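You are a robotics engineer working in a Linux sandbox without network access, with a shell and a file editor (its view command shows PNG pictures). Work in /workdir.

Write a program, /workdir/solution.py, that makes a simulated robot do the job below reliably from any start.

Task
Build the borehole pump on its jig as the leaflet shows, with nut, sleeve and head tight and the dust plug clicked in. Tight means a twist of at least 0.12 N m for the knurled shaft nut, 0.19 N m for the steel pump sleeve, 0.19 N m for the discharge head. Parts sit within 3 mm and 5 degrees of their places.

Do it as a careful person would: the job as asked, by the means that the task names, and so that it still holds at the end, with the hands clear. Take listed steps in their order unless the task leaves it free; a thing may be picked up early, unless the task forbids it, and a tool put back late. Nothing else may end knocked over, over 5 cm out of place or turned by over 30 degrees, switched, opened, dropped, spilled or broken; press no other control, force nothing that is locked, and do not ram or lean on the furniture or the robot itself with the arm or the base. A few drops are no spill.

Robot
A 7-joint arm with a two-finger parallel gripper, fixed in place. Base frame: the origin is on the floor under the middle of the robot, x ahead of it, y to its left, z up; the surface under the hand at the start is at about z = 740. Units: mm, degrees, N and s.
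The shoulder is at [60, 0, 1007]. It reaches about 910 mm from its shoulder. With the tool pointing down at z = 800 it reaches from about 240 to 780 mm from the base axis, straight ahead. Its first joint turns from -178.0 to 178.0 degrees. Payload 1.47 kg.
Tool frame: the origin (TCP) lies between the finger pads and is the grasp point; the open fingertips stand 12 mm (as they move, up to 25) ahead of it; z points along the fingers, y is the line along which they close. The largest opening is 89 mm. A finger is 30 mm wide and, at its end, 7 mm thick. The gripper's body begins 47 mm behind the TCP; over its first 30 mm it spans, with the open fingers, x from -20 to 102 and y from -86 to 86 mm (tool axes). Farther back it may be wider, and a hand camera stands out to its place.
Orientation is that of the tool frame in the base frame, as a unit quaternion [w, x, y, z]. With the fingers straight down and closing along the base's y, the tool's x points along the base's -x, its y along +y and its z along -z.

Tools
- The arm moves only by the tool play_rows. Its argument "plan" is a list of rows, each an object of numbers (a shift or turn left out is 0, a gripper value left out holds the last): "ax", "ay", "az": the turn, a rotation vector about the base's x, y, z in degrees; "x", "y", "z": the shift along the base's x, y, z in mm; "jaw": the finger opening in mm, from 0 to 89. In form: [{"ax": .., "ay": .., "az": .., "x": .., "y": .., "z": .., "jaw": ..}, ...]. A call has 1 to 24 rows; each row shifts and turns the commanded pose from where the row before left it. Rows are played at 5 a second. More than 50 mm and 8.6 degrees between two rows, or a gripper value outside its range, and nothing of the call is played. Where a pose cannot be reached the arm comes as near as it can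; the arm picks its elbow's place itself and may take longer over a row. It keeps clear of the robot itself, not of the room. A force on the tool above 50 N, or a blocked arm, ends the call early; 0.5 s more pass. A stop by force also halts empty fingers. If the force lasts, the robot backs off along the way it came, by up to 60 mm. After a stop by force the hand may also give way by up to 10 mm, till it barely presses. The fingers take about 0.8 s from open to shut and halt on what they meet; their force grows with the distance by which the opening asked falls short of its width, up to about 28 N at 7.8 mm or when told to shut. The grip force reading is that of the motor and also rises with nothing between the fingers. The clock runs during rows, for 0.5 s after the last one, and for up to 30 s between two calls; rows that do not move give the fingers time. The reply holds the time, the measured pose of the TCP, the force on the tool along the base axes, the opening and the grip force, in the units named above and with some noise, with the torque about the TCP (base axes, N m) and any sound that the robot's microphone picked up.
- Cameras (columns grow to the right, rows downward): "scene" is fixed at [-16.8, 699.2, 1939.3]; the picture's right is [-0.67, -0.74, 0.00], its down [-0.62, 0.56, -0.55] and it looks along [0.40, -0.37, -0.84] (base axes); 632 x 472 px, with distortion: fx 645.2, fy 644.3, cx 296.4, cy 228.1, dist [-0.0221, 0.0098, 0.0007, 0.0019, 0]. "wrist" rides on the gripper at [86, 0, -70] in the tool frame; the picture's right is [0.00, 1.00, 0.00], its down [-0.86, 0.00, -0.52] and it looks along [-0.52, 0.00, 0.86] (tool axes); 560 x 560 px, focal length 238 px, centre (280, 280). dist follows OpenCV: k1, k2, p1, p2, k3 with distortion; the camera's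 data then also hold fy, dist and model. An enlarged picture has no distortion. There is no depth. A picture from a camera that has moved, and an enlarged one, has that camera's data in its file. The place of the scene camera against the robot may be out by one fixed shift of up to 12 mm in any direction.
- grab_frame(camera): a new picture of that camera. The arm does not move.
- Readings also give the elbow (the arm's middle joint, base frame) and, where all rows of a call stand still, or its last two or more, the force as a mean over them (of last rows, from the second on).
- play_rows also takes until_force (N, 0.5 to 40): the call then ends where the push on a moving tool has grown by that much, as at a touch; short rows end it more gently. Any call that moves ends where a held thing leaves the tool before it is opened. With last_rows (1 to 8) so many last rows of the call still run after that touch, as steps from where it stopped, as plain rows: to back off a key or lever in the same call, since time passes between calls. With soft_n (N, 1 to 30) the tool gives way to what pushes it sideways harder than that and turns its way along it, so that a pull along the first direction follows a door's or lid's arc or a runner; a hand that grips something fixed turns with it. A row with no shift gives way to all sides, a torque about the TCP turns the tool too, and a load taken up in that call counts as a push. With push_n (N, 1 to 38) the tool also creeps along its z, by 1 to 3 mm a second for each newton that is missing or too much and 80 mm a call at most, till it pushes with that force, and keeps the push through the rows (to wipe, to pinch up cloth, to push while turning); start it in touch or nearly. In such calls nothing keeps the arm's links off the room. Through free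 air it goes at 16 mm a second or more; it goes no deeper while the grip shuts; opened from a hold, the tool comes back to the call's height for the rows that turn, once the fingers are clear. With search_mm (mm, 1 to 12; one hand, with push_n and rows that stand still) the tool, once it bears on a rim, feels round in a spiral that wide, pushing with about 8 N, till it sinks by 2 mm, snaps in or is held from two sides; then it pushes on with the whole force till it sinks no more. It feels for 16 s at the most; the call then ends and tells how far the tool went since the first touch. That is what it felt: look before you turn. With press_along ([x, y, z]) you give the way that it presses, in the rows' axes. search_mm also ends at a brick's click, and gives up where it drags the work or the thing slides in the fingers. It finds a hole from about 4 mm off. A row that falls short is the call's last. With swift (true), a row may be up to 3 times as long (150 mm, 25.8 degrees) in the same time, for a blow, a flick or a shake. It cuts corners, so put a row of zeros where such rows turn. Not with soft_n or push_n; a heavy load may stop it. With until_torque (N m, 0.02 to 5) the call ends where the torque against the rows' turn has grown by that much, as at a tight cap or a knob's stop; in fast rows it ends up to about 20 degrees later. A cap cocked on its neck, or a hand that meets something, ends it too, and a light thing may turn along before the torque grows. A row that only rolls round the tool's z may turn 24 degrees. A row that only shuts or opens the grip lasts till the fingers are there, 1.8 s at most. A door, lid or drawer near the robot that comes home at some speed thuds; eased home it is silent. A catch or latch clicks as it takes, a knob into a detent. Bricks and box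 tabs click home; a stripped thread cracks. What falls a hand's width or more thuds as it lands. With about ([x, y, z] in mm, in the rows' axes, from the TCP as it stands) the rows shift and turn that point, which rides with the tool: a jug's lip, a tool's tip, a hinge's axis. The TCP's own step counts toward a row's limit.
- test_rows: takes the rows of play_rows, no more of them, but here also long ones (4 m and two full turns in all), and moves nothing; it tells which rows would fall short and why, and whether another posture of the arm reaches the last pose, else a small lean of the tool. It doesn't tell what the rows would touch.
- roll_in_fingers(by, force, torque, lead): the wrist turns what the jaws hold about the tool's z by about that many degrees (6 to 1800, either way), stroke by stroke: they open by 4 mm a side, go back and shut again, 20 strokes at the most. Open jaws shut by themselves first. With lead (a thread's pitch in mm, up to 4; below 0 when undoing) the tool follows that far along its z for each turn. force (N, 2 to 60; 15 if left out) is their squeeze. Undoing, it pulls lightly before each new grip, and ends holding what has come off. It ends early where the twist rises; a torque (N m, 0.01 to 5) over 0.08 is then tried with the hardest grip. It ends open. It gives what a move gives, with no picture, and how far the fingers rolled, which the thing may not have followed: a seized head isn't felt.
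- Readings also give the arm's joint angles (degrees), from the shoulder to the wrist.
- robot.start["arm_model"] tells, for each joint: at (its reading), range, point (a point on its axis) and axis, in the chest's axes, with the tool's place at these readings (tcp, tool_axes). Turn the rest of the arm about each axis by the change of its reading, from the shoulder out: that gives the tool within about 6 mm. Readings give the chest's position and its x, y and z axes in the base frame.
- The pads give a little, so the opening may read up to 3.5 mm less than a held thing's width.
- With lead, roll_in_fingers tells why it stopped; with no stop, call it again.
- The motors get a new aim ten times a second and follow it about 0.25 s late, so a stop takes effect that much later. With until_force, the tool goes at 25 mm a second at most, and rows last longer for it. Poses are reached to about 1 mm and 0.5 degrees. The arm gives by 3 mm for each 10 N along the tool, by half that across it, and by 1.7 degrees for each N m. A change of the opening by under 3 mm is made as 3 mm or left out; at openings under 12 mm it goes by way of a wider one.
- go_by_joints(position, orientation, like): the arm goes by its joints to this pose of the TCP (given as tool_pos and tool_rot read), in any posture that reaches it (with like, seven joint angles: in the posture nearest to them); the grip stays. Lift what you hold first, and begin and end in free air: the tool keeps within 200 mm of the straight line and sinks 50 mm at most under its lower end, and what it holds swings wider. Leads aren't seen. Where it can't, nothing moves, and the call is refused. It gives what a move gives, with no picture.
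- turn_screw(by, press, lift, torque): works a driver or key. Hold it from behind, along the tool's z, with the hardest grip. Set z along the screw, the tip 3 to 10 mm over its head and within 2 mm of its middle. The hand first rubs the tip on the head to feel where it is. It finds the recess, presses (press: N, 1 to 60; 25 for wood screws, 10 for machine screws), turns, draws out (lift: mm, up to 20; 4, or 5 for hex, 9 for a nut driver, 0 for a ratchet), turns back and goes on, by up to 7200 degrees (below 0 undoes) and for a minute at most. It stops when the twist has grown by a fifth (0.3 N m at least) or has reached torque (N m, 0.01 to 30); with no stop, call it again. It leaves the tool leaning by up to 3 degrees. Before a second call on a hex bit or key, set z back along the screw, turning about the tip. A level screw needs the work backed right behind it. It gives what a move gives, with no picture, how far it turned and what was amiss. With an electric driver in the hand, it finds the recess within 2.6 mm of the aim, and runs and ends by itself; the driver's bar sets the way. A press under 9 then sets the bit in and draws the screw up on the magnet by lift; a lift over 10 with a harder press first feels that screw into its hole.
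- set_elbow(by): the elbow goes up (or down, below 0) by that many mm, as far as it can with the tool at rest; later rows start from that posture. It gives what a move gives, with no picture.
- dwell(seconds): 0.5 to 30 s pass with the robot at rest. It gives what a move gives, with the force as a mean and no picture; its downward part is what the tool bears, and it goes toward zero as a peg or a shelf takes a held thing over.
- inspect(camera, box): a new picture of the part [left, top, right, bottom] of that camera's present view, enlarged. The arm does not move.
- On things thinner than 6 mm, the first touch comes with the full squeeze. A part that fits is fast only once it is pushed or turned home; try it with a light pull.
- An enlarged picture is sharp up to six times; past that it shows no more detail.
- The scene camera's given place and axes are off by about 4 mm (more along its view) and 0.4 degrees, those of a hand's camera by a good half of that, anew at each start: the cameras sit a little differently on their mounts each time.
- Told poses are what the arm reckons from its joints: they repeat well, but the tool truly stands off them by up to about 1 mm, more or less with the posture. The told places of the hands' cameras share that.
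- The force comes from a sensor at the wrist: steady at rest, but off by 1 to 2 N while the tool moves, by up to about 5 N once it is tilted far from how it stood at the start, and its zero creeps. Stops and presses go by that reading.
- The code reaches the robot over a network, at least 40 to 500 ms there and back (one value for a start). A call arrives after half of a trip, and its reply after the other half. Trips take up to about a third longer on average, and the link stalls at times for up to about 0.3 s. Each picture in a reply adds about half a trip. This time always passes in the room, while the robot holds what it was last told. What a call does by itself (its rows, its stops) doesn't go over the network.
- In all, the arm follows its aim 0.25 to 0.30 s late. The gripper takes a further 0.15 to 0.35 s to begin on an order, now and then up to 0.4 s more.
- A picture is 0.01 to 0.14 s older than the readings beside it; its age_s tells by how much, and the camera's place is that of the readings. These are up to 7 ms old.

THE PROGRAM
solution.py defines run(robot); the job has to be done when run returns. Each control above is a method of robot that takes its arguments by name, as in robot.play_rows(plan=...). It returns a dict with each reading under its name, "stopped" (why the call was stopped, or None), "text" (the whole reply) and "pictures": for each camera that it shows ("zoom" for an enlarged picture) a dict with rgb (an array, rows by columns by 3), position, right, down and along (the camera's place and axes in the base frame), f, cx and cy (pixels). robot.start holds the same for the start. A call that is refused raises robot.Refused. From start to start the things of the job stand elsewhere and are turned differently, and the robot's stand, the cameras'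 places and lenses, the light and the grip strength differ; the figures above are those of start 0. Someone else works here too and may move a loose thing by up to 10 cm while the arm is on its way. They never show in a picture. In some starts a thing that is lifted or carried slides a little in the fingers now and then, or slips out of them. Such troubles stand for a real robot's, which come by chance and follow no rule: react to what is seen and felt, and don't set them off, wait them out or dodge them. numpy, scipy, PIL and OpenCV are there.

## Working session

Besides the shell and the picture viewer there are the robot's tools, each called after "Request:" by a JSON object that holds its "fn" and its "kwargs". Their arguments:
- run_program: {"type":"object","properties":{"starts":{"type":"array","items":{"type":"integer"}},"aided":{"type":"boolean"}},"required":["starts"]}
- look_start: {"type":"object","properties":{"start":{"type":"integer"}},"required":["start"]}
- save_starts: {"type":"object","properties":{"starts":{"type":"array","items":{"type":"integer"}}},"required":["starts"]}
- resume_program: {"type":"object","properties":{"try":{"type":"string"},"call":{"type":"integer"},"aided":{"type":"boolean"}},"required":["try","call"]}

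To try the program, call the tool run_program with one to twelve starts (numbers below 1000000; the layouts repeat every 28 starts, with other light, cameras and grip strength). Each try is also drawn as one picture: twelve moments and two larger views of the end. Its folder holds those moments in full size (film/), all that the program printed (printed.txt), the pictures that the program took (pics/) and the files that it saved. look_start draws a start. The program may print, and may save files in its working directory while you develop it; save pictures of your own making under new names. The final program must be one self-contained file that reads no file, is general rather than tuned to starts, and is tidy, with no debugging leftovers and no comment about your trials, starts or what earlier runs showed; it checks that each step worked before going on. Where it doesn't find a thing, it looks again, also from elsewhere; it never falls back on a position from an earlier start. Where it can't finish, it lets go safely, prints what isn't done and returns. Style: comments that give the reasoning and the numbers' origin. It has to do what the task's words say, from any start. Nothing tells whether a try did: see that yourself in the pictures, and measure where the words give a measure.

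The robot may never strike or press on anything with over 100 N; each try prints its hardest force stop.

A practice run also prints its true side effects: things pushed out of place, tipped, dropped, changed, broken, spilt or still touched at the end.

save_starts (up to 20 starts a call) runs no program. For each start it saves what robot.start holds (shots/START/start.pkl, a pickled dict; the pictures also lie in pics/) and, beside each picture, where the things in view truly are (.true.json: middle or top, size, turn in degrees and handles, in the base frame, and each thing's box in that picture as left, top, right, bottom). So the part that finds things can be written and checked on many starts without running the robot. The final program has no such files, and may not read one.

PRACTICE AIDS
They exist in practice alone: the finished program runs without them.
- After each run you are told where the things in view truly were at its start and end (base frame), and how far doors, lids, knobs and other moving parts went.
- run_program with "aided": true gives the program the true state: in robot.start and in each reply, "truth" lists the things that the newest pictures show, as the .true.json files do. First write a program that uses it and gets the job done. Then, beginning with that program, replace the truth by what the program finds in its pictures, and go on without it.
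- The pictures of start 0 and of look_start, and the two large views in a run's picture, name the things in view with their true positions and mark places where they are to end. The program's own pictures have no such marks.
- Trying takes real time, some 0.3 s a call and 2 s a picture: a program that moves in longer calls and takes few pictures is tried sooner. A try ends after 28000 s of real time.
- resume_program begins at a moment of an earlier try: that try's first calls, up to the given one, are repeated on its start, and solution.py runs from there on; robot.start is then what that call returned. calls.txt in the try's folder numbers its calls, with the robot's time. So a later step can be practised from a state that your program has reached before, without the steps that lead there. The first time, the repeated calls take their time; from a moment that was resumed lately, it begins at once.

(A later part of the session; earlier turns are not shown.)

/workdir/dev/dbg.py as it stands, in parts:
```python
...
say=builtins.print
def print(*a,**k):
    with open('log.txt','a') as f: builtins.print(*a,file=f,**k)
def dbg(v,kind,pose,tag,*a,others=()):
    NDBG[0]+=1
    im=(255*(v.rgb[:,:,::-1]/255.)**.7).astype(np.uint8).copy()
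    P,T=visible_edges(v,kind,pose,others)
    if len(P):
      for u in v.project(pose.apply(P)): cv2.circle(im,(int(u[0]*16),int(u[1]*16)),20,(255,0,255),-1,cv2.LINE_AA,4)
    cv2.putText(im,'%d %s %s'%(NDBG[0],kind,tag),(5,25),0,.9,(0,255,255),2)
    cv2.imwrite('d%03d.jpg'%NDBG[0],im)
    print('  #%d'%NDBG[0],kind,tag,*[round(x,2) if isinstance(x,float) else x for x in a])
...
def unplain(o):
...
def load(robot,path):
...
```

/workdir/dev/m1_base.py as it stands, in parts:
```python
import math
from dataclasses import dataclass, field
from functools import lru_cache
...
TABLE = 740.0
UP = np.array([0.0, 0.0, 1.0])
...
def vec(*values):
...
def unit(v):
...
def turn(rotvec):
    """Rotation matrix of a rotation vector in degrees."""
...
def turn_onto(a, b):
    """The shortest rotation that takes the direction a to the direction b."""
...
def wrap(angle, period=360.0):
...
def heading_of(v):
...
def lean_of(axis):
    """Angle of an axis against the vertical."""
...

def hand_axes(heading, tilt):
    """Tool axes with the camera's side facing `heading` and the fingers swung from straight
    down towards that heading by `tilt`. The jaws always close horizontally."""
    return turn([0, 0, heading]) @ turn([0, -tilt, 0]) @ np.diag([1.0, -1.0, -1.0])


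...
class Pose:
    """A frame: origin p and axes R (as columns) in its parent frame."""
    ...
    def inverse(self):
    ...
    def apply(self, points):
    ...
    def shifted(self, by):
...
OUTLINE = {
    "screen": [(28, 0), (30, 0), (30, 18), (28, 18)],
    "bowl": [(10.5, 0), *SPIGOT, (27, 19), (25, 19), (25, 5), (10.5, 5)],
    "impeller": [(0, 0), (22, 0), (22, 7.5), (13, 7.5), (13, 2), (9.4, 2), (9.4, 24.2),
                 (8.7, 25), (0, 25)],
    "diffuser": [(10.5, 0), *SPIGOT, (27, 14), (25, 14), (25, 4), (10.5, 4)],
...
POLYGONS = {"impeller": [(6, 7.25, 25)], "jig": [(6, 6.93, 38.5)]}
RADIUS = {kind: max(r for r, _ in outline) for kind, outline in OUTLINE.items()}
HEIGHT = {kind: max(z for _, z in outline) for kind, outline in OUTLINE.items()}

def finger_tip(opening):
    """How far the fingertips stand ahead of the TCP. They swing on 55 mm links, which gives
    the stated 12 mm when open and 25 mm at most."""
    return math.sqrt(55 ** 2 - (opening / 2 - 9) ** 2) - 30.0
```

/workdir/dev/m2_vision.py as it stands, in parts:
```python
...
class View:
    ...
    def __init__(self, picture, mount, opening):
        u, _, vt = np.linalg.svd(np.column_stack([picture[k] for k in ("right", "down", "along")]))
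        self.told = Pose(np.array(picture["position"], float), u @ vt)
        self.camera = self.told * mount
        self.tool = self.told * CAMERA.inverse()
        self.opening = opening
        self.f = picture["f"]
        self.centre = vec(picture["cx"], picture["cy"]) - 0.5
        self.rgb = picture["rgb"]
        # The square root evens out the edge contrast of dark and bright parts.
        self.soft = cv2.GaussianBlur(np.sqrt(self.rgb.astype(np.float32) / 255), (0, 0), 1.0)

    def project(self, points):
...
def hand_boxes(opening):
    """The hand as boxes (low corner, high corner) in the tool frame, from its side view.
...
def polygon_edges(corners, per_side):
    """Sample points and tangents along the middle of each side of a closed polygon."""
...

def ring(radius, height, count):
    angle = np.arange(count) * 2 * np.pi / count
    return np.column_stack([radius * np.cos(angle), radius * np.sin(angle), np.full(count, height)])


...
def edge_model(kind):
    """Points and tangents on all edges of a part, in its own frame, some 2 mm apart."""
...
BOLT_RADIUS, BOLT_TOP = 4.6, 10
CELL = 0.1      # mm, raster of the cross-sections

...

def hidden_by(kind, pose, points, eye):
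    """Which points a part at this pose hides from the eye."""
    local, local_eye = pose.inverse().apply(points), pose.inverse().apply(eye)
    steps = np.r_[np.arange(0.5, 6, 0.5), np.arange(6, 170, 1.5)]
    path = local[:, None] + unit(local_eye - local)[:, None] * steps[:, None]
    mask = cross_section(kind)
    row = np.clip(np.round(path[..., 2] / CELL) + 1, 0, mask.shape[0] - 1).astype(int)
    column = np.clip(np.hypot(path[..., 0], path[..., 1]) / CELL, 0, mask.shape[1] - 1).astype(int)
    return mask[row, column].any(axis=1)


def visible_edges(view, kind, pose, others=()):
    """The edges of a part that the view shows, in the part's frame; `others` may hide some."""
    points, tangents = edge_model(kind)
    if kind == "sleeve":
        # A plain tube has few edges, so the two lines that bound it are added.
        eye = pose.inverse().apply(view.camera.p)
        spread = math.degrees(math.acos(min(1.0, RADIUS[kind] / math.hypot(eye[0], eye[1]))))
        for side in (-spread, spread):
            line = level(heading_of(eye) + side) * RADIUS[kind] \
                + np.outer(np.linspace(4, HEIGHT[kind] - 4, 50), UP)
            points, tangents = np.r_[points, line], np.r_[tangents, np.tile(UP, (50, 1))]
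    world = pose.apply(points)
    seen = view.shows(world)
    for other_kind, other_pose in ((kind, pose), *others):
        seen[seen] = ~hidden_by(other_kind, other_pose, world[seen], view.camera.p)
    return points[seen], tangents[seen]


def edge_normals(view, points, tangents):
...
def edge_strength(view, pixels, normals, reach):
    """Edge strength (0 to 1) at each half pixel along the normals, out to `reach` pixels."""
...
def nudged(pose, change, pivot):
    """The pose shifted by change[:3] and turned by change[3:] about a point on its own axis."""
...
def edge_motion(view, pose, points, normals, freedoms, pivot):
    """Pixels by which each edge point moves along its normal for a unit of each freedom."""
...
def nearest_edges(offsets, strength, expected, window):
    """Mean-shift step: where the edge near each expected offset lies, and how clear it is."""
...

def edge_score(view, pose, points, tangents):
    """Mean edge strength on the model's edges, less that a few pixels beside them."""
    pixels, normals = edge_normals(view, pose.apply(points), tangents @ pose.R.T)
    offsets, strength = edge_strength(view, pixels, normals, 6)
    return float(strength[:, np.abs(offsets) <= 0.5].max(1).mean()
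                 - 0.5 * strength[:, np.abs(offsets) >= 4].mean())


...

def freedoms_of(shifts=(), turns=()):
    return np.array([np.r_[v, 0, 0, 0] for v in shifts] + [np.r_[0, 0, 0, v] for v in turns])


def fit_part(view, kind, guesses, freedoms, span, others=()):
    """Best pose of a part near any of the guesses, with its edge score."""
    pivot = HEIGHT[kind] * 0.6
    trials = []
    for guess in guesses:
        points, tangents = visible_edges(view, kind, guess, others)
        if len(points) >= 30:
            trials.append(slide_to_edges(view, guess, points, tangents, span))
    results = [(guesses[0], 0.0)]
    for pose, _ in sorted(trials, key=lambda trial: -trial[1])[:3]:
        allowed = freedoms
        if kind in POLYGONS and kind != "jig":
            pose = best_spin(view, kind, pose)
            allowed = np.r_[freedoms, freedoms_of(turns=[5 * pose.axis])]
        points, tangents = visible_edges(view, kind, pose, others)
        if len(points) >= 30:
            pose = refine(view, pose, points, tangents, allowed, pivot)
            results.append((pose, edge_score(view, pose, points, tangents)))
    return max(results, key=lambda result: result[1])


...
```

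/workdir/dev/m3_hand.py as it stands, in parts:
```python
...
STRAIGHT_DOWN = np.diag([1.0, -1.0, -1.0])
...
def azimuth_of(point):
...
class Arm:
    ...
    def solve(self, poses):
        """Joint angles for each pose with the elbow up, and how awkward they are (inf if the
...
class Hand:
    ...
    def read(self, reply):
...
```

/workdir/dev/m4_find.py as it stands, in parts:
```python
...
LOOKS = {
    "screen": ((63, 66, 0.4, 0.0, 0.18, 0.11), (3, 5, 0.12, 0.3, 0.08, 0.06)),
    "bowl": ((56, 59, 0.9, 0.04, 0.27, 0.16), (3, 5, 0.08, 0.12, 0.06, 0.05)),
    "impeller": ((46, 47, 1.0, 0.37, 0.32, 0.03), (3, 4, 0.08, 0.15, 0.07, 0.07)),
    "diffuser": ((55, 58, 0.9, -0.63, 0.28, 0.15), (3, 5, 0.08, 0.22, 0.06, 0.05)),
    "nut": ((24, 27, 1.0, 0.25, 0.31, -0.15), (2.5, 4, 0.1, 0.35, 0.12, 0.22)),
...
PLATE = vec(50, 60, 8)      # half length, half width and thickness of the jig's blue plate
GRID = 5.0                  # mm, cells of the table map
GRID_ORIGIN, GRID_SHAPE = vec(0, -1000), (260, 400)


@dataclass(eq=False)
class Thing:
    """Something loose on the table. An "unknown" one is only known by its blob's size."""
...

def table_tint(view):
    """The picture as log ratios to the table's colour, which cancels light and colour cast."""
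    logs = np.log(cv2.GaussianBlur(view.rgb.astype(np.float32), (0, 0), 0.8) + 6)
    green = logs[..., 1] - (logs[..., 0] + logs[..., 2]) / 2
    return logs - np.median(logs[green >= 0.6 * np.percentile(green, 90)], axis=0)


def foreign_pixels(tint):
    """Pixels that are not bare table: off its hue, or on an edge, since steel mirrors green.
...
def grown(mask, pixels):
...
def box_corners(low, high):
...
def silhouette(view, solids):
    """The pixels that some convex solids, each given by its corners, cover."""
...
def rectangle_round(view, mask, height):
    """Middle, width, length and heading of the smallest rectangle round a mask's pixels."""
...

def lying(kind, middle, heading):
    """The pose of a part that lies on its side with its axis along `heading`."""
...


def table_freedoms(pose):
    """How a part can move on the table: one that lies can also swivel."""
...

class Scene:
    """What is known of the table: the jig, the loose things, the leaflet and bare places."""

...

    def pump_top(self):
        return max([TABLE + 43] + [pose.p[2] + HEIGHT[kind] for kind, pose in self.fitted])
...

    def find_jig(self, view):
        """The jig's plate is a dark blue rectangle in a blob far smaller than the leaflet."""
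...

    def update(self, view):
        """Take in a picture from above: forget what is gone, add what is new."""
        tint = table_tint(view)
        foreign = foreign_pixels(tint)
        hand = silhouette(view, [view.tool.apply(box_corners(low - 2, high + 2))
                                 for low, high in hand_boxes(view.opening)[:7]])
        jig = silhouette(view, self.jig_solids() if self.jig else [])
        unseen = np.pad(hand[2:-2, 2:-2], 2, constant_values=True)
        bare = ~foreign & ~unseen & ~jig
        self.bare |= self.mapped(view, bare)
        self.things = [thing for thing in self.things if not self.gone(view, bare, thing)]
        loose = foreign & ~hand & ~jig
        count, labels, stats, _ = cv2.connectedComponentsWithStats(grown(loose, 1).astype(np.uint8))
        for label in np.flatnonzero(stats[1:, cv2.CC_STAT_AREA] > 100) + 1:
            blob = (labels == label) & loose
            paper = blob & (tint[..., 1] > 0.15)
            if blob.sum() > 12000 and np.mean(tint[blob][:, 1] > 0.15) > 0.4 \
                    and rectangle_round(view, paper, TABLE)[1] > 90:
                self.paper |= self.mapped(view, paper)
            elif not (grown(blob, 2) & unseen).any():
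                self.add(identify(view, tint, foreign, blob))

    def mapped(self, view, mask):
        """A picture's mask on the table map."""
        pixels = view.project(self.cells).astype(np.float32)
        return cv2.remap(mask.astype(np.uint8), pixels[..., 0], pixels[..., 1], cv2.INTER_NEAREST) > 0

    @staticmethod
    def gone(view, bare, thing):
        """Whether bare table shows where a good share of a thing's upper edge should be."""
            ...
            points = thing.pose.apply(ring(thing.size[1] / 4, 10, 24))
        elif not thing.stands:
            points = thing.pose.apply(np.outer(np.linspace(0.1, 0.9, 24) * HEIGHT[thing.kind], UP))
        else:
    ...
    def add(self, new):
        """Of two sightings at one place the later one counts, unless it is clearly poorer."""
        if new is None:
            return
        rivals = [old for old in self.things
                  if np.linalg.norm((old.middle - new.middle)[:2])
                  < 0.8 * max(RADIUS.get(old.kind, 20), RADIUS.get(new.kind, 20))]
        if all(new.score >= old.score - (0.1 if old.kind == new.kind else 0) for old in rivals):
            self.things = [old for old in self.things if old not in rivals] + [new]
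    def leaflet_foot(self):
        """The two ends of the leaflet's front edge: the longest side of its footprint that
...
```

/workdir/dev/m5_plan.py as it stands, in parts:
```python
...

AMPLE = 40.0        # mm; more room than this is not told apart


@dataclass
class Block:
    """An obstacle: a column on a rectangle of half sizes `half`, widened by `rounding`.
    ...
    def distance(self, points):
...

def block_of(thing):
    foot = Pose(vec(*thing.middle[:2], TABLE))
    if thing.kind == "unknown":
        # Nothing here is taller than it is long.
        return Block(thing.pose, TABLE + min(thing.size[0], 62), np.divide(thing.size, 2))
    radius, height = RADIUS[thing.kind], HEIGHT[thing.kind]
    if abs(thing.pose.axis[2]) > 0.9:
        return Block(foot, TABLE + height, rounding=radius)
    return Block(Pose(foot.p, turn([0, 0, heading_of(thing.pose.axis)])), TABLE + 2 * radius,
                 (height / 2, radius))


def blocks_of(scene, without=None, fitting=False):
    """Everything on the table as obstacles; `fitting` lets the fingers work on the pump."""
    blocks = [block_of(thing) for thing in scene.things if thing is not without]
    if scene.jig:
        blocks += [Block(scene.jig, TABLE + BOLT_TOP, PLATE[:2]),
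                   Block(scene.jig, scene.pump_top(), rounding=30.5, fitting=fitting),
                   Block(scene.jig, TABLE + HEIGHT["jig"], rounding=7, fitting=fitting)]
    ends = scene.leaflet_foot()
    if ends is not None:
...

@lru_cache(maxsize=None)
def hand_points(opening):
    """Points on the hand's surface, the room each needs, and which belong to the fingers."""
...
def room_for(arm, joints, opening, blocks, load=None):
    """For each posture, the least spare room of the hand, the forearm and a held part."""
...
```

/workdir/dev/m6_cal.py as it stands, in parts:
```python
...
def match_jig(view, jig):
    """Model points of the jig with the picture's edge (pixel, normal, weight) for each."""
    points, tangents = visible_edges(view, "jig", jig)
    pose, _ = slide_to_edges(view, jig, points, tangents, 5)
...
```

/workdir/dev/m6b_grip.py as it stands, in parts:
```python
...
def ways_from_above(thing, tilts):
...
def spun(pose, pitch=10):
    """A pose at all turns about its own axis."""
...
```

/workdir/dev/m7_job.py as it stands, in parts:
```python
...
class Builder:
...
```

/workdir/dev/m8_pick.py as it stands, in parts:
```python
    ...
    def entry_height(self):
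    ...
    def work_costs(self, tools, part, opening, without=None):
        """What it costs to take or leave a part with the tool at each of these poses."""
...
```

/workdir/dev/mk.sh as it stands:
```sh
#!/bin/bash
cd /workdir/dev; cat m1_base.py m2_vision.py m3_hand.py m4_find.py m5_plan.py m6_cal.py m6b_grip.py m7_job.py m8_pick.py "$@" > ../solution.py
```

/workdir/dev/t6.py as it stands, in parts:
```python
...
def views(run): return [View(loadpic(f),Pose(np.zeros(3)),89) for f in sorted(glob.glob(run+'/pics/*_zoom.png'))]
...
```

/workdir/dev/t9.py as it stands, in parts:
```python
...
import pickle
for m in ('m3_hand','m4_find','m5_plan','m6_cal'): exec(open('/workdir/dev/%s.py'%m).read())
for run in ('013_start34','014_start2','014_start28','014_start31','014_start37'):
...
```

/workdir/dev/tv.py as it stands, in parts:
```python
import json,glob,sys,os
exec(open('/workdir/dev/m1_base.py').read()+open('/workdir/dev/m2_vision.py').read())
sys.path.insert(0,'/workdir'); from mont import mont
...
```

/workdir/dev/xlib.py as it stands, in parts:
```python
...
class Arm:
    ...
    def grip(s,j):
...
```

View /workdir/start0/pics/000_scene.png

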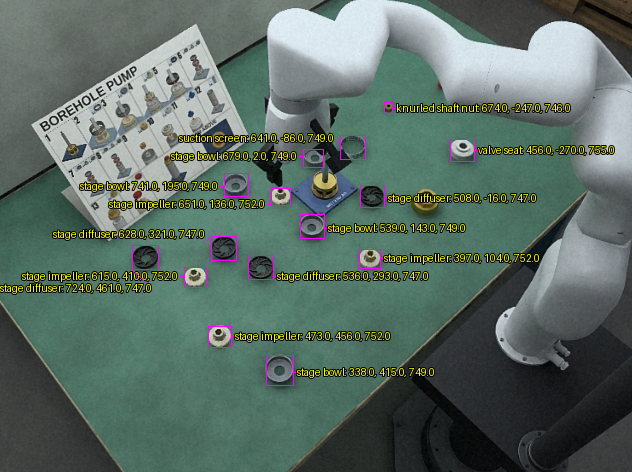

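```bash
cd /workdir/dev; cat > off.py <<'EOF'
import os,glob,json
src=''.join(open('/workdir/dev/'+f).read() for f in open('/workdir/dev/mk.sh').read().split('cat ')[1].split(' "$@"')[0].split())
exec(src+open('/workdir/dev/dbg.py').read().replace("def print(","def _print("))
def loadck(path):
    b=Builder.__new__(Builder)
    b.arm,b.scene,b.held,mount,aim=unplain(pickle.load(open(path,'rb')))[:5]; b.mount=mount; b.aim=aim; return b
EOF
cat > t10.py <<'EOF'
exec(open('/workdir/dev/off.py').read())
b=loadck('/workdir/runs/029_start29/ck_16.pkl')
th=Thing('sleeve',Pose(vec(603.1,-230.5,740)))
b.scene.things=[t for t in b.scene.things if t.kind!='sleeve']+[th]
ways=ways_from_above(th,(0,))
c=b.work_costs([w[2] for w in ways],th.pose,70,th); print(c)
jig=b.scene.jig
targets=spun(Pose(vec(*jig.p[:2],TABLE+37.2),jig.R))
held=ways[0][2].inverse()*th.pose
tools=[t*held.inverse() for t in targets]
print(tools[0].p, b.entry_height(), b.scene.pump_top())
j,a=b.arm.solve(tools); print(a)
j2,a=b.arm.solve([t.shifted((b.entry_height()-777)*UP) for t in tools]); print(a)
for bl in blocks_of(b.scene,th,True):
    print(bl.top, room_for(b.arm,j[:6],68,[bl]))
EOF
python3 t10.py
```

```text
[0.22 0.26 0.33 0.4  0.5  0.61 0.74 0.88 1.04 1.22 1.41 1.62 1.85 2.09 2.34  inf  inf  inf 2.19 1.94 1.71 1.49 1.29 1.11 0.94 0.79 0.66 0.54 0.44 0.36 0.29 0.23 0.2
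 0.18 0.18 0.19]
[595.42  49.73 904.03] 933.0 925.0
[0.14 0.14 0.16 0.19 0.24 0.3  0.38 0.48 0.6  0.73 0.87 1.04 1.22 1.41 1.63 1.86 2.1   inf  inf  inf  inf 2.12 1.88 1.65 1.43 1.23 1.05 0.89 0.74 0.61 0.49 0.39 0.31
 0.24 0.19 0.16]
[0.08 0.08 0.09 0.13 0.17 0.24 0.32 0.42 0.53 0.67 0.81 0.98 1.16 1.36 1.57 1.8  2.05  inf  inf  inf  inf 2.07 1.82 1.59 1.37 1.17 0.99 0.83 0.68 0.54 0.43 0.33 0.25
 0.18 0.13 0.09]
778.4 [40. 40. 40. 40. 40. 40.]
756.3 [40. 40. 40. 40. 40. 40.]
750.0 [40. 40. 40. 40. 40. 40.]
925.0 [-1.58 -1.58 -1.58 -1.58 -1.58 -1.58]
897.0 [34.67 34.67 34.67 34.67 34.67 34.67]
775.0 [40. 40. 40. 40. 40. 40.]
810.0 [40. 40. 40. 40. 40. 40.]
845.0 [40. 40. 40. 40. 40. 40.]
880.0 [40. 40. 40. 40. 40. 40.]
915.0 [40. 40. 40. 40. 40. 40.]
950.0 [40. 40. 40. 40. 40. 40.]
985.0 [40. 40. 40. 40. 40. 40.]
1020.0 [40. 40. 40. 40. 40. 40.]
```

```bash
cd /workdir/dev; mkdir -p old1; cp m*.py old1/; python3 - <<'EOF'
import re
def sub(f,a,b,n=1):
    s=open(f).read(); assert s.count(a)>=1,(f,a); open(f,'w').write(s.replace(a,b) if n==0 else s.replace(a,b,n))
def between(f,a,b,new):
    s=open(f).read(); i=s.index(a); j=s.index(b,i) if b else len(s); open(f,'w').write(s[:i]+new+s[j:])
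# ---- base
sub('m1_base.py','import math\n','import copy\nimport itertools\nimport math\n')
sub('m1_base.py','''def hand_axes(heading, tilt):''','''def apart(a, b):
    """Level distance between points."""
    return np.linalg.norm((a - b)[..., :2], axis=-1)


def ring(radius, height, count):
    angle = np.arange(count) * 2 * np.pi / count
    return np.column_stack([radius * np.cos(angle), radius * np.sin(angle), np.full(count, height)])


def hand_axes(heading, tilt):''')
sub('m1_base.py','''def finger_tip(opening):''','''SYMMETRIC = ("screen", "nut", "sleeve")     # these look alike from both ends
CELL = 0.1      # mm, raster of the cross-sections


def centre_of(kind):
    return HEIGHT[kind] / 2 * UP


def size_of(kind):
    """Radius of the ball round a part."""
    return math.hypot(RADIUS[kind], HEIGHT[kind] / 2)


@lru_cache(maxsize=None)
def hull_points(kind):
    """Points all over a part's outside."""
    rings = [corner for corner in OUTLINE[kind] if corner[0] > 0.3 * RADIUS[kind]]
    rings += [(RADIUS[kind], height) for height in range(40, int(HEIGHT[kind]), 25)]
    return np.concatenate([ring(radius, height, 16) for radius, height in rings])


@lru_cache(maxsize=None)
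def cross_section(kind):
    """The outline as a raster, shrunk a little so that its own edges count as outside."""
    mask = np.zeros((int(HEIGHT[kind] / CELL) + 5, int(RADIUS[kind] / CELL) + 5), np.uint8)
    cv2.fillPoly(mask, [np.round(np.array(OUTLINE[kind]) / CELL).astype(np.int32) + (0, 1)], 1)
    return cv2.erode(mask, np.ones((5, 5), np.uint8)) > 0


def axis_height(kind, lean, along):
    """How high a point on the axis is, when the part touches the table at this lean."""
    radius, height = np.array(OUTLINE[kind]).T
    lean = math.radians(lean)
    return np.max(radius * math.sin(lean) + (along - height) * math.cos(lean))


def resting(kind, place, heading, lean):
    """The pose of a part that touches the table, with its axis leaning towards `heading`."""
    axes = turn([0, 0, heading]) @ turn([0, lean, 0])
    middle = vec(*place[:2], TABLE + axis_height(kind, lean, HEIGHT[kind] / 2))
    return Pose(middle - axes @ centre_of(kind), axes)


@lru_cache(maxsize=None)
def settled_leans(kind):
    """For each degree of lean, the lean at which the part comes to rest when it is let go:
    it topples for as long as that lowers its centre of mass."""
    mask = cross_section(kind)
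    centre = CELL * np.average(np.arange(len(mask)), weights=mask @ np.arange(mask.shape[1]))
    heights = [axis_height(kind, lean, centre) for lean in range(181)]

    def settle(lean):
        lower = min((lean, max(lean - 1, 0), min(lean + 1, 180)), key=heights.__getitem__)
        return lean if lower == lean else settle(lower)

    return [settle(lean) for lean in range(181)]


def finger_tip(opening):''')
# ---- vision
f='m2_vision.py'
between(f,'def ring(radius','@lru_cache(maxsize=None)\ndef edge_model','')
between(f,'CELL = 0.1 ','def hidden_by','\n\n')
sub(f,'''        self.f = picture["f"]
        self.centre = vec(picture["cx"], picture["cy"]) - 0.5
        self.rgb = picture["rgb"]
        # The square root evens out the edge contrast of dark and bright parts.
        self.soft = cv2.GaussianBlur(np.sqrt(self.rgb.astype(np.float32) / 255), (0, 0), 1.0)
''','''        self.take(picture["rgb"], picture["f"], vec(picture["cx"], picture["cy"]))

    def take(self, rgb, f, centre):
        self.rgb, self.f, self.centre = rgb, f, centre - 0.5
        # The square root evens out the edge contrast of dark and bright parts.
        self.soft = cv2.GaussianBlur(np.sqrt(rgb.astype(np.float32) / 255), (0, 0), 1.0)

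    def coarse(self, scale=0.4):
        """A smaller copy, in which a fit finds its edges from farther off."""
        small = copy.copy(self)
        small.take(cv2.resize(self.rgb, None, fx=scale, fy=scale, interpolation=cv2.INTER_AREA),
                   self.f * scale, (self.centre + 0.5) * scale)
        return small
''')
between(f,'def visible_edges','    points, tangents = edge_model(kind)','''def visible_edges(view, kind, pose, others=()):
    """The edges of a part that the view shows: (view, points, tangents), in the part's frame.
    `others` are parts, each a (kind, pose), that may hide some."""
''')
sub(f,'''    return points[seen], tangents[seen]
''','''    return view, points[seen], tangents[seen]


def edges_in(views, kind, pose, others):
    """The visible edges in those views that show enough of them to tell anything."""
    found = (visible_edges(view, kind, pose, others) for view in views)
    return [edges for edges in found if len(edges[1]) >= 30]
''')
between(f,'def edge_score','def freedoms_of','''def linearised(edges, pose, freedoms, pivot, reach):
    """Over all views: the edge points' motions, and the edge strength across each of them."""
    motions, strengths = [], []
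    for view, points, tangents in edges:
        pixels, normals = edge_normals(view, pose.apply(points), tangents @ pose.R.T)
        motions.append(edge_motion(view, pose, points, normals, freedoms, pivot))
        offsets, strength = edge_strength(view, pixels, normals, reach)
        strengths.append(strength)
    return np.concatenate(motions), offsets, np.concatenate(strengths)


def edge_score(edges, pose):
    """Mean edge strength on the model's edges, less that a few pixels beside them."""
    _, offsets, strength = linearised(edges, pose, np.zeros((1, 6)), 0, 6)
    return float(strength[:, np.abs(offsets) <= 0.5].max(1).mean()
                 - 0.5 * strength[:, np.abs(offsets) >= 4].mean())


def slide_to_edges(edges, pose, directions, span):
    """Exhaustive search, `span` mm each way along the directions, for the best overlay."""
    scale = max(view.f / np.linalg.norm(pose.p - view.camera.p) for view, _, _ in edges)
    motion, offsets, strength = linearised(edges, pose, freedoms_of(shifts=directions), 0,
                                           1.7 * span * scale + 2)
    axis = np.linspace(-span, span, min(61, 2 * int(span * scale / 1.5) + 3))
    grid = np.array(list(itertools.product(axis, repeat=len(directions))))
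    index = np.clip(np.round((grid @ motion.T - offsets[0]) * 2).astype(int), 0, len(offsets) - 1)
    score = strength[np.arange(len(motion)), index].mean(1)
    return pose.shifted(grid[score.argmax()] @ directions), score.max()


def refine(edges, pose, freedoms, pivot):
    """Weighted least squares onto the nearest edges, with a shrinking window.

    Each row of `freedoms` is a shift and turn in the base frame, scaled to the size that is
    plausible, so that a freedom which the pictures do not pin down stays near zero."""
    total = np.zeros(len(freedoms))
    for window in (2.5, 1.8, 1.3):
        motion, offsets, strength = linearised(edges, pose, freedoms, pivot, 10)
        step = np.zeros(len(freedoms))
        for _ in range(12):
            found, weight = nearest_edges(offsets, strength, motion @ step, window)
            weighted = motion.T * weight / 10      # neighbouring samples err alike
            step = np.linalg.solve(weighted @ motion + np.eye(len(step)), weighted @ found - total)
        total += step
        pose = nudged(pose, step @ freedoms, pivot)
    return pose


def best_spin(views, kind, pose):
    """The pose turned about its own axis so that the part's polygon lies on its edges."""
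    corners, radius, height = POLYGONS[kind][0]
    edges = [(view, *polygon_edges(ring(radius, height, corners), 8)) for view in views]
    trials = [Pose(pose.p, pose.R @ turn([0, 0, spin]))
              for spin in np.arange(-180 / corners, 180 / corners, 1.5)]
    return max(trials, key=lambda trial: edge_score(edges, trial))


''')
between(f,'def fit_part',None,'''def polish(views, kind, pose, freedoms, others):
    """A nearly right pose of a part, fitted to the views, with its edge score."""
    if kind in POLYGONS:
        pose = best_spin(views, kind, pose)
        freedoms = np.r_[freedoms, freedoms_of(turns=[5 * pose.axis])]
    edges = edges_in(views, kind, pose, others)
    if not edges:
        return pose, 0.0
    pose = refine(edges, pose, freedoms, HEIGHT[kind] * 0.6)
    return pose, edge_score(edges, pose)


def slid(view, kind, guesses, directions, span, others, keep):
    """The few guesses that overlay a view best, each shifted to its best place."""
    trials = [slide_to_edges([edges], guess, directions, span)
              for guess in guesses for edges in edges_in([view], kind, guess, others)]
    return [pose for pose, _ in sorted(trials, key=lambda trial: -trial[1])[:keep]]


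def fit_part(view, kind, guesses, freedoms, span, others=()):
    """Best pose of a part within `span` mm of any of the guesses, with its edge score."""
    sight = unit(guesses[0].p - view.camera.p)
    # The search runs level, unless the view is too flat for that.
    directions = np.eye(3)[:2] if abs(sight[2]) > 0.3 else np.linalg.svd(sight[None])[2][1:]
    results = [polish([view], kind, pose, freedoms, others)
               for pose in slid(view, kind, guesses, directions, span, others, 3)]
    return max(results, key=lambda result: result[1], default=(guesses[0], 0.0))


def fit_freely(views, kind, groups, span, others):
    """Best pose of a part in views from several sides, with its edge score. The first view is
    from above and places each guess; the others give its height. From above, leans are hard
    to tell apart, so the best two guesses of every group are followed up."""
    coarse = [view.coarse() for view in views]
    freedoms = freedoms_of(shifts=np.eye(3) * 3, turns=np.eye(3) * 6)
    results = []
    for guesses in groups:
        for pose in slid(coarse[0], kind, guesses, np.eye(3)[:2], span, others, 2):
            sight = unit(pose.apply(centre_of(kind)) - views[0].camera.p)
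            pose = slide_to_edges(edges_in(coarse, kind, pose, others) or edges_in(views[:1], kind, pose, ()),
                                  pose, sight[None], 10)[0]
            for pictures in (coarse, coarse, views):
                pose, score = polish(pictures, kind, pose, freedoms, others)
            results.append((pose, score))
    return sorted(results, key=lambda result: -result[1])
''')
# ---- cal
f='m6_cal.py'
between(f,'    points, tangents = visible_edges(view, "jig", jig)','    pixels, normals = edge_normals','''    edges = visible_edges(view, "jig", jig)
    _, points, tangents = edges
    pose, _ = slide_to_edges([edges], jig, np.eye(3)[:2], 5)
    # Any rigid change may be needed to lie on the picture; the bundle decides what it means.
    freedoms = freedoms_of(shifts=np.eye(3) * 2, turns=np.diag([0.5, 0.5, 1.0]))
    pose = refine([edges], pose, freedoms, float(points[:, 2].mean()))
''')
sub('dbg.py','P,T=visible_edges','_,P,T=visible_edges')
sub('tv.py','P,T=visible_edges','_,P,T=visible_edges')
# ---- find
f='m4_find.py'
between(f,'@dataclass(eq=False)\nclass Thing','def table_tint','''CERTAIN = 2.0               # the score of a thing that was set down or examined from close by


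@dataclass(eq=False)
class Thing:
    """Something loose. An "unknown" one is only known by its blob's length and width."""
    kind: str
    pose: Pose
    score: float = 0.0
    size: tuple = (0.0, 0.0)

    @property
    def middle(self):
        return self.pose.p if self.kind == "unknown" else self.pose.apply(centre_of(self.kind))

    @property
    def lean(self):
        return lean_of(self.pose.axis)

    @property
    def flat(self):
        """Upright or upside down, so that it looks the same from all round."""
        return abs(self.lean - 90) > 84

    def hull(self):
        return self.pose.apply(hull_points(self.kind))


''')
sub(f,'GRID_ORIGIN, GRID_SHAPE = vec(0, -1000), (260, 400)\n\n\nCERTAIN','GRID_ORIGIN, GRID_SHAPE = vec(0, -1000), (260, 400)\nCERTAIN')
between(f,'def lying(kind','class Scene','''def table_freedoms(thing):
    """How a part can move on the table: one that leans or lies can also swivel."""
    return freedoms_of(shifts=np.eye(3)[:2] * 3, turns=[] if thing.flat else [3 * UP])


def blobs_of(mask):
    """The connected pieces of a mask that are larger than specks."""
    _, labels, stats, _ = cv2.connectedComponentsWithStats(grown(mask, 1).astype(np.uint8))
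    return [(labels == label) & mask for label in np.flatnonzero(stats[1:, cv2.CC_STAT_AREA] > 100) + 1]


def looks_of(view, tint, foreign, blob):
    """A blob's middle and heading, and its looks in the terms of LOOKS."""
    middle, width, length, heading = rectangle_round(view, blob, TABLE + 12)
    colour = np.median(tint[blob], 0) - np.median(tint[grown(blob, 15) & ~foreign], 0)
    hull = cv2.convexHull(np.argwhere(blob).astype(np.int32))
    return middle, heading, vec(width, length, blob.sum() / max(cv2.contourArea(hull), 1), colour[1],
                                colour[0] - colour[1], colour[2] - colour[1])


def is_stain(looks):
    return looks[0] < 8 or math.hypot(*looks[4:]) < 0.1


def oddness(kind, looks):
    """Each term's squared distance from the kind's looks, in spreads."""
    mean, spread = LOOKS[kind]
    return ((looks - mean) / spread) ** 2


def identify(view, blob, middle, heading, looks):
    """The part that a blob shows, by its looks and then by its edges."""
    best = Thing("unknown", Pose(middle, turn([0, 0, heading])), 0.0, (looks[1], looks[0]))
    for kind in LOOKS:
        odd = oddness(kind, looks).sum()
        if odd < 16:
            lean = 90 if kind == "sleeve" else 0
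            place = rectangle_round(view, blob, TABLE + axis_height(kind, lean, HEIGHT[kind] * 0.45))[0]
            guess = Thing(kind, resting(kind, place, heading, lean))
            pose, score = fit_part(view, kind, [guess.pose], table_freedoms(guess), 6)
            score += 0.3 - 0.02 * odd
            if score > max(best.score, 0.4):
                best = Thing(kind, pose, score)
    return best


''')
between(f,'    def pump_top(self):','    def find_jig','''    def of_kind(self, kind):
        return [thing for thing in self.things if thing.kind == kind]

    def forget(self, thing):
        self.things = [other for other in self.things if other is not thing]

    def pump_columns(self):
        """Radius and top of the columns that enclose the jig's body and what is built on it."""
        columns = [(30.1, TABLE + 12), (27, TABLE + 42), (7, TABLE + HEIGHT["jig"])] \\
            + [(RADIUS[kind], pose.p[2] + HEIGHT[kind]) for kind, pose in self.fitted]
        return [a for a in columns if not any(b != a and b[0] >= a[0] and b[1] >= a[1] for b in columns)]

    def pump_top(self):
        return max(top for _, top in self.pump_columns())

    def on_pump(self, point):
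        return apart(point, self.jig.p) < 25

    def jig_solids(self):
        """The plate and the pump, each 2.5 mm oversize for blur and the camera's error."""
        solids = [box_corners(-PLATE * (1, 1, 0) - 2.5, PLATE + 2.5)] \\
            + [np.r_[ring(radius + 2.5, PLATE[2], 16), ring(radius + 2.5, top + 2.5 - TABLE, 16)]
               for radius, top in self.pump_columns()]
        return [self.jig.apply(corners) for corners in solids]

''')
between(f,'    def update(self, view):','    def mapped','''    def update(self, view):
        """Take in a picture from above: forget what is gone, add what is new. Returns the
        middle and looks of each patch that the map did not explain beforehand."""
        tint = table_tint(view)
        foreign = foreign_pixels(tint)
        hand = silhouette(view, [view.tool.apply(box_corners(low - 2, high + 2))
                                 for low, high in hand_boxes(view.opening)[:7]])
        jig = silhouette(view, self.jig_solids())
        unseen = grown(np.pad(hand[2:-2, 2:-2], 2, constant_values=True), 2)
        bare = ~foreign & ~unseen & ~jig
        self.bare |= self.mapped(view, bare)
        self.things = [thing for thing in self.things if not self.gone(view, bare, thing)]
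        known = grown(silhouette(view, [thing.hull() for thing in self.things if thing.kind != "unknown"]), 4)
        patches = []
        for blob in blobs_of(foreign & ~hand & ~jig):
            paper = blob & (tint[..., 1] > 0.15)
            if blob.sum() > 12000 and paper.sum() > 0.4 * blob.sum() \\
                    and rectangle_round(view, paper, TABLE)[1] > 90:
                self.paper |= self.mapped(view, paper)
            elif not (blob & unseen).any():
                middle, heading, looks = looks_of(view, tint, foreign, blob)
                if not is_stain(looks):
                    self.add(identify(view, blob, middle, heading, looks))
                patches += [looks_of(view, tint, foreign, piece) for piece in blobs_of(blob & ~known)]
        return [(middle, looks) for middle, _, looks in patches if not is_stain(looks)]

''')
sub(f,'''        elif not thing.stands:
''','''        elif thing.kind == "sleeve" and not thing.flat:
''')
between(f,'        if new is None:\n            return\n','        if all(new.score','''        rivals = [old for old in self.things if apart(old.middle, new.middle)
                  < 0.8 * max(RADIUS.get(old.kind, 20), RADIUS.get(new.kind, 20))]
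''')
# ---- plan
f='m5_plan.py'
between(f,'def block_of(thing):','    ends = scene.leaflet_foot()','''def block_of(thing):
    if thing.kind == "unknown":
        # Nothing here is taller than it is long.
        return Block(thing.pose, TABLE + min(thing.size[0], 62), np.divide(thing.size, 2))
    foot = Pose(vec(*thing.middle[:2], TABLE), turn([0, 0, heading_of(thing.pose.axis)]))
    hull = foot.inverse().apply(thing.hull())
    if thing.flat:
        return Block(foot, TABLE + hull[:, 2].max(), rounding=RADIUS[thing.kind])
    return Block(foot, TABLE + hull[:, 2].max(), np.abs(hull[:, :2]).max(0))


def blocks_of(scene, without=None, fitting=False):
    """Everything on the table as obstacles; `fitting` lets the fingers work on the pump."""
    blocks = [block_of(thing) for thing in scene.things if thing is not without]
    if scene.jig:
        blocks.append(Block(scene.jig, TABLE + BOLT_TOP, PLATE[:2]))
        blocks += [Block(scene.jig, top, rounding=radius, fitting=fitting)
                   for radius, top in scene.pump_columns()]
''')
open(f,'a').write('''def carry_terms(tool):
    """A hand's heading off the azimuth, the slope of its jaws and its tilt. Blending these
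    keeps an upright part upright."""
    heading, slope, pitch = Rotation.from_matrix(tool.R @ STRAIGHT_DOWN).as_euler("ZXY", degrees=True)
    return vec(wrap(heading - azimuth_of(tool.p)), slope, pitch)


def carry_path(scene, start, goal, load, via, low):
    """Tool poses that carry a part by way of `via` with its underside `low` over the table.
    It only rises within BY_PUMP of the pump. Also returns the part's middles and undersides."""
    middle = (load.min(0) + load.max(0)) / 2
    a, b = start.apply(middle), goal.apply(middle)
    places = np.r_[np.linspace(a, via, 40), np.linspace(via, b, 40)]
    ends = [tool.apply(load)[:, 2].min() for tool in (start, goal)]
    high = max(scene.pump_top() + ENTRY, *ends)
    places[:, 2] = np.where(apart(places, scene.jig.p) < BY_PUMP, high, TABLE + low)
    places = np.r_[[vec(*a[:2], ends[0])], places, [vec(*b[:2], ends[1])]]
    run = np.r_[0, np.cumsum(np.linalg.norm(np.diff(places, axis=0), axis=1) + 1e-6)]
    first, last = carry_terms(start), carry_terms(goal)
    shares = np.linspace(0, 1, 2 + int(max(run[-1] / 20, np.abs(last - first).max() / 5)))[1:]
    places = np.column_stack([np.interp(shares * run[-1], run, column) for column in places.T])
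    tools = []
    for place, share in zip(places, shares):
        terms = first + share * (last - first) + (azimuth_of(place), 0, 0)
        axes = Rotation.from_euler("ZXY", terms, degrees=True).as_matrix() @ STRAIGHT_DOWN
        tools.append(Pose(place - vec(*(axes @ middle)[:2], (load @ axes[2]).min()), axes))
    return tools[:-1] + [goal], places


def low_route(arm, scene, start, goal, opening, load):
    """A way to carry a part, or None. A part may slip at any time, so it is kept low and over
    bare table, where a fall does no harm."""
    blocks = blocks_of(scene)
    across = np.cross(UP, goal.p - start.p + 1e-6)
    radius = np.ptp(load, axis=0).max() / 2
    paths = []
    for aside, low in itertools.product((0, 50, -50, 100, -100, 170, -170), (CARRY, 75, 110)):
        via = (start.p + goal.p) / 2 + aside * unit(across)
        tools, places = carry_path(scene, start, goal, load, via, low)
        over_things = np.min([block.distance(places * (1, 1, 0)) for block in blocks], axis=0) < radius
        paths.append((np.sum((1 + 2 * over_things) * (places[:, 2] - TABLE)), tools))
    for _, tools in sorted(paths, key=lambda path: path[0]):
        joints, awkward = arm.solve(tools)
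        if np.isfinite(awkward).all() and np.abs(np.diff(joints, axis=0)).max(initial=0) < 25 \\
                and room_for(arm, joints, opening, blocks, load).min() > 3:
            return tools
    return None


''')
sub(f,'AMPLE = 40.0        # mm; more room than this is not told apart\n','''AMPLE = 40.0        # mm; more room than this is not told apart
CARRY = 45          # mm under a carried part: just over the tallest small one
ENTRY = 9           # mm under a part that is brought over the pump
BY_PUMP = 110       # mm from the pump's axis to where a part falls clear of the plate's corner
''')
EOF
cat > m6b_grip.py <<'EOF'
# --------------------------------------------------------------------------------------
# Grips
# --------------------------------------------------------------------------------------

# Width between the jaws, and how high over the part's foot the fingers' lowest corner stays:
# above the spigot, the flange or the vanes, so that it clears whatever the part nests in.
GRIPS = {"screen": (60, 6), "bowl": (54, 7), "impeller": (19, 13), "diffuser": (54, 5.5),
         "nut": (22, 3), "seat": (54, 8), "poppet": (12, 13.5), "sleeve": (60, 106),
         "head": (60, 6), "plug": (34, 8)}
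APPROACH, RELEASE = 10, 8       # mm that the jaws open beyond the part's width
HOVER = 55                      # mm over a grip, enough to clear the tallest small part
# Tilts of the hand. Upright, its palm would land on the shaft, which sticks out up to 143 mm.
# Beyond -35 the camera would meet the table, and beyond 62 the hand's body would.
TILTS = (0, 20, 35, 47, 53, 58, 62)
ALL_TILTS = (-35, -20, *TILTS)


@dataclass
class Grip:
    """A way to take a part. Grips of one style hold it alike, but for its spin."""
    kind: str
    style: tuple
    part: Pose
    tool: Pose
    width: float

    @property
    def in_hand(self):
        return self.tool.inverse() * self.part

    def tool_for(self, target):
        """The tool's pose that puts the part at a target."""
        return target * self.in_hand.inverse()


def spun(pose, pitch=10):
    """A pose at all turns about its own axis."""
    return [Pose(pose.p, pose.R @ turn([0, 0, spin])) for spin in range(0, 360, pitch)]


def tool_on_top(kind, heading, tilt):
    """The tool's pose for gripping a part that stands at the origin. A tilted hand holds it
    with the pads' lower corner, so that the fingers stay off the table."""
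    width, low = GRIPS[kind]
    axes, tip = hand_axes(heading, tilt), finger_tip(width)
    anchor = axes @ vec(-np.clip(tilt / 3, -9, 9), 0, tip - 6)
    corner = axes @ vec(-15 * np.sign(tilt), 0, tip)
    return Pose(vec(-anchor[0], -anchor[1], low - corner[2]), axes)


def grips_on_top(thing, tilts):
    """Grips with which a part can be stood upright. The hand comes straight down, so on a
    leaning part only those with nearly level jaws will do."""
    frame = Pose(thing.pose.p, turn_onto(UP, thing.pose.axis))
    first = heading_of(thing.pose.axis)
    grips = [Grip(thing.kind, (tilt,), thing.pose, frame * tool_on_top(thing.kind, first + heading, tilt),
                  GRIPS[thing.kind][0]) for tilt in tilts for heading in range(0, 360, 10)]
    return [grip for grip in grips if abs(grip.tool.R[2, 1]) < 0.11 and thing.lean < 100]


def tool_across(roll, tilt):
    """The tool's pose for gripping the sleeve at the origin round its middle. The fingertips
    pass its axis by 10 mm, or by less when the hand is rolled and one finger is lower."""
    axes = hand_axes(roll, tilt)
    anchor = axes @ vec(0, 0, finger_tip(GRIPS["sleeve"][0]) - 10 + abs(roll) / 6)
    return Pose(centre_of("sleeve") - anchor, axes)


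def grips_across(thing, top=None):
    """Grips round the sleeve's middle. Either end of a lying one may be meant to become its
    top, unless the direction `top` says which."""
    if thing.flat:
        poses, rolls = spun(thing.pose), [0]
    else:
        poses = []
        for axis in (thing.pose.axis, -thing.pose.axis):
            axes = turn([0, 0, heading_of(axis)]) @ turn([0, lean_of(axis), 0])
            if top is None or axis @ top > 0:
                poses.append(Pose(thing.middle - axes @ centre_of("sleeve"), axes))
        rolls = range(-30, 31, 10)
    return [Grip("sleeve", (roll, tilt), pose, pose * tool_across(roll, tilt), GRIPS["sleeve"][0])
            for pose in poses for roll in rolls for tilt in (50, 60, 70, 80, 90)]


def over_table(tool, opening):
    """The hand's spare height over the table."""
    points, needed, _ = hand_points(round(opening))
    return np.min(tool.apply(points)[:, 2] - needed) - TABLE


def grips_on_rim(thing, lean):
    """Grips across a fallen part's widest ring with which it can be put down at a smaller
    lean. The pads' best spot for that depends on the tilts; the roomiest few are returned."""
    kind, width = thing.kind, 2 * RADIUS[thing.kind]
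    band = [height for radius, height in OUTLINE[kind] if radius == RADIUS[kind]]

    def pose_towards(heading):
        axes = turn([0, 0, heading]) @ turn([0, 180 if thing.flat else thing.lean, 0])
        return Pose(thing.middle - axes @ centre_of(kind), axes)

    pose, styles = pose_towards(0), []
    for style in itertools.product((0, 180), range(-35, 63, 7), (-9, -4.5, 0, 4.5, 9),
                                   np.linspace(min(band), max(band), 3)):
        side, tilt, across, along = style
        axes = hand_axes(side, tilt)
        tool = Pose(pose.apply(along * UP) - axes @ vec(across, 0, finger_tip(width) - 5), axes)
        local = pose.inverse() * tool
        spare = min(over_table(tool, width + APPROACH), over_table(tool, width),
                    over_table(resting(kind, pose.p, 0, lean) * local, width))
        if spare > 0.3:
            styles.append((min(spare, 4) - abs(along - np.mean(band)) / 4 - abs(across) / 20, style, local))
    headings = range(0, 360, 15) if thing.flat else [heading_of(thing.pose.axis)]
    styles.sort(key=lambda entry: -entry[0])
    best = [entry for side in (0, 180) for entry in [e for e in styles if e[1][0] == side][:4]]
    return [Grip(kind, style, pose, pose * local, width)
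            for _, style, local in best for pose in map(pose_towards, headings)]


def righting_leans(thing):
    """Leans at which to let a fallen part go so that it settles nearer to upright, best first.
    Each is 8 degrees clear of where the part would topple the other way."""
    settled = settled_leans(thing.kind)
    leans = [lean for lean in sorted({*range(0, 170, 10), *settled})
             if settled[min(lean + 8, 180)] < thing.lean - 15 or lean == settled[lean] < thing.lean - 15]
    return sorted(leans, key=lambda lean: (settled[lean], abs(lean - settled[lean])))


EOF
cat > t11.py <<'EOF'
import collections
exec(''.join(open('/workdir/dev/'+f).read() for f in 'm1_base.py m2_vision.py m3_hand.py m4_find.py m5_plan.py m6_cal.py m6b_grip.py'.split()))
import time
for k in GRIPS:
    s=settled_leans(k); c=collections.Counter(s); print(k,dict(c))
    for L in c:
        if L>0 and k!='sleeve':
            th=Thing(k,resting(k,vec(500,0,740),0,L)); t=time.time()
            top=[g.style for g in grips_on_top(th,ALL_TILTS) if over_table(g.tool,g.width+10)>0 and over_table(g.tool,g.width)>0]
            for l in righting_leans(th):
                g=grips_on_rim(th,l)
                if g: print('   ',L,'top',sorted(set(top)),'->',l,'settles',s[l],g[0].style,round(time.time()-t,1));break
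            else: print('   ',L,'top',sorted(set(top)),'none')
EOF
python3 t11.py
```

```text
screen {0: 74, 90: 33, 180: 74}
    90 top [(-35,), (47,), (53,), (58,), (62,)] -> 0 settles 0 (0, -35, -9, np.float64(18.0)) 0.0
    180 top [] -> 90 settles 90 (0, -28, 0, np.float64(0.0)) 0.3
bowl {0: 87, 90: 29, 180: 65}
    90 top [(-35,), (47,), (53,), (58,), (62,)] -> 0 settles 0 (0, -35, -4.5, np.float64(19.0)) 0.0
    180 top [] -> 80 settles 0 (0, -35, 4.5, np.float64(4.0)) 0.3
impeller {0: 71, 127: 83, 180: 27}
    127 top [] -> 30 settles 0 (0, -28, -9, np.float64(3.75)) 0.1
    180 top [] -> 127 settles 127 (0, -35, 0, np.float64(3.75)) 0.3
diffuser {0: 90, 90: 20, 180: 71}
    90 top [(-35,), (47,), (53,), (58,), (62,)] -> 0 settles 0 (0, -28, -9, np.float64(14.0)) 0.0
    180 top [] -> 100 settles 90 (0, -14, 9, np.float64(4.0)) 0.4
nut {0: 61, 90: 58, 180: 62}
    90 top [] -> 20 settles 0 (0, -7, -9, np.float64(12.0)) 0.1
    180 top [] -> 110 settles 90 (0, -7, -9, np.float64(0.0)) 0.4
seat {0: 72, 90: 34, 180: 75}
    90 top [(-35,), (47,), (53,), (58,), (62,)] -> 0 settles 0 (0, -35, -4.5, np.float64(20.5)) 0.0
    180 top [] -> 90 settles 90 (0, -21, 0, np.float64(12.25)) 0.3
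poppet {0: 37, 49: 44, 90: 14, 124: 66, 180: 20}
    49 top [(-35,), (-20,), (0,), (20,), (35,), (47,), (53,), (58,), (62,)] -> 0 settles 0 (0, -7, -9, np.float64(11.0)) 0.0
    90 top [] -> 10 settles 0 (0, -14, -9, np.float64(11.0)) 0.1
    124 top [] -> 49 settles 49 (0, -7, -9, np.float64(11.0)) 0.2
    180 top [] -> 90 settles 90 (0, -21, -9, np.float64(7.7)) 0.3
sleeve {0: 25, 90: 131, 180: 25}
head {0: 66, 90: 27, 113: 42, 180: 46}
    90 top [(-35,), (47,), (53,), (58,), (62,)] -> 0 settles 0 (0, -35, -4.5, np.float64(18.5)) 0.0
    113 top [] -> 10 settles 0 (0, -35, -9, np.float64(11.0)) 0.1
    180 top [] -> 90 settles 90 (0, -35, 0, np.float64(11.0)) 0.3
plug {0: 79, 90: 28, 180: 74}
    90 top [] -> 0 settles 0 (0, -21, -9, np.float64(15.3)) 0.0
    180 top [] none
```

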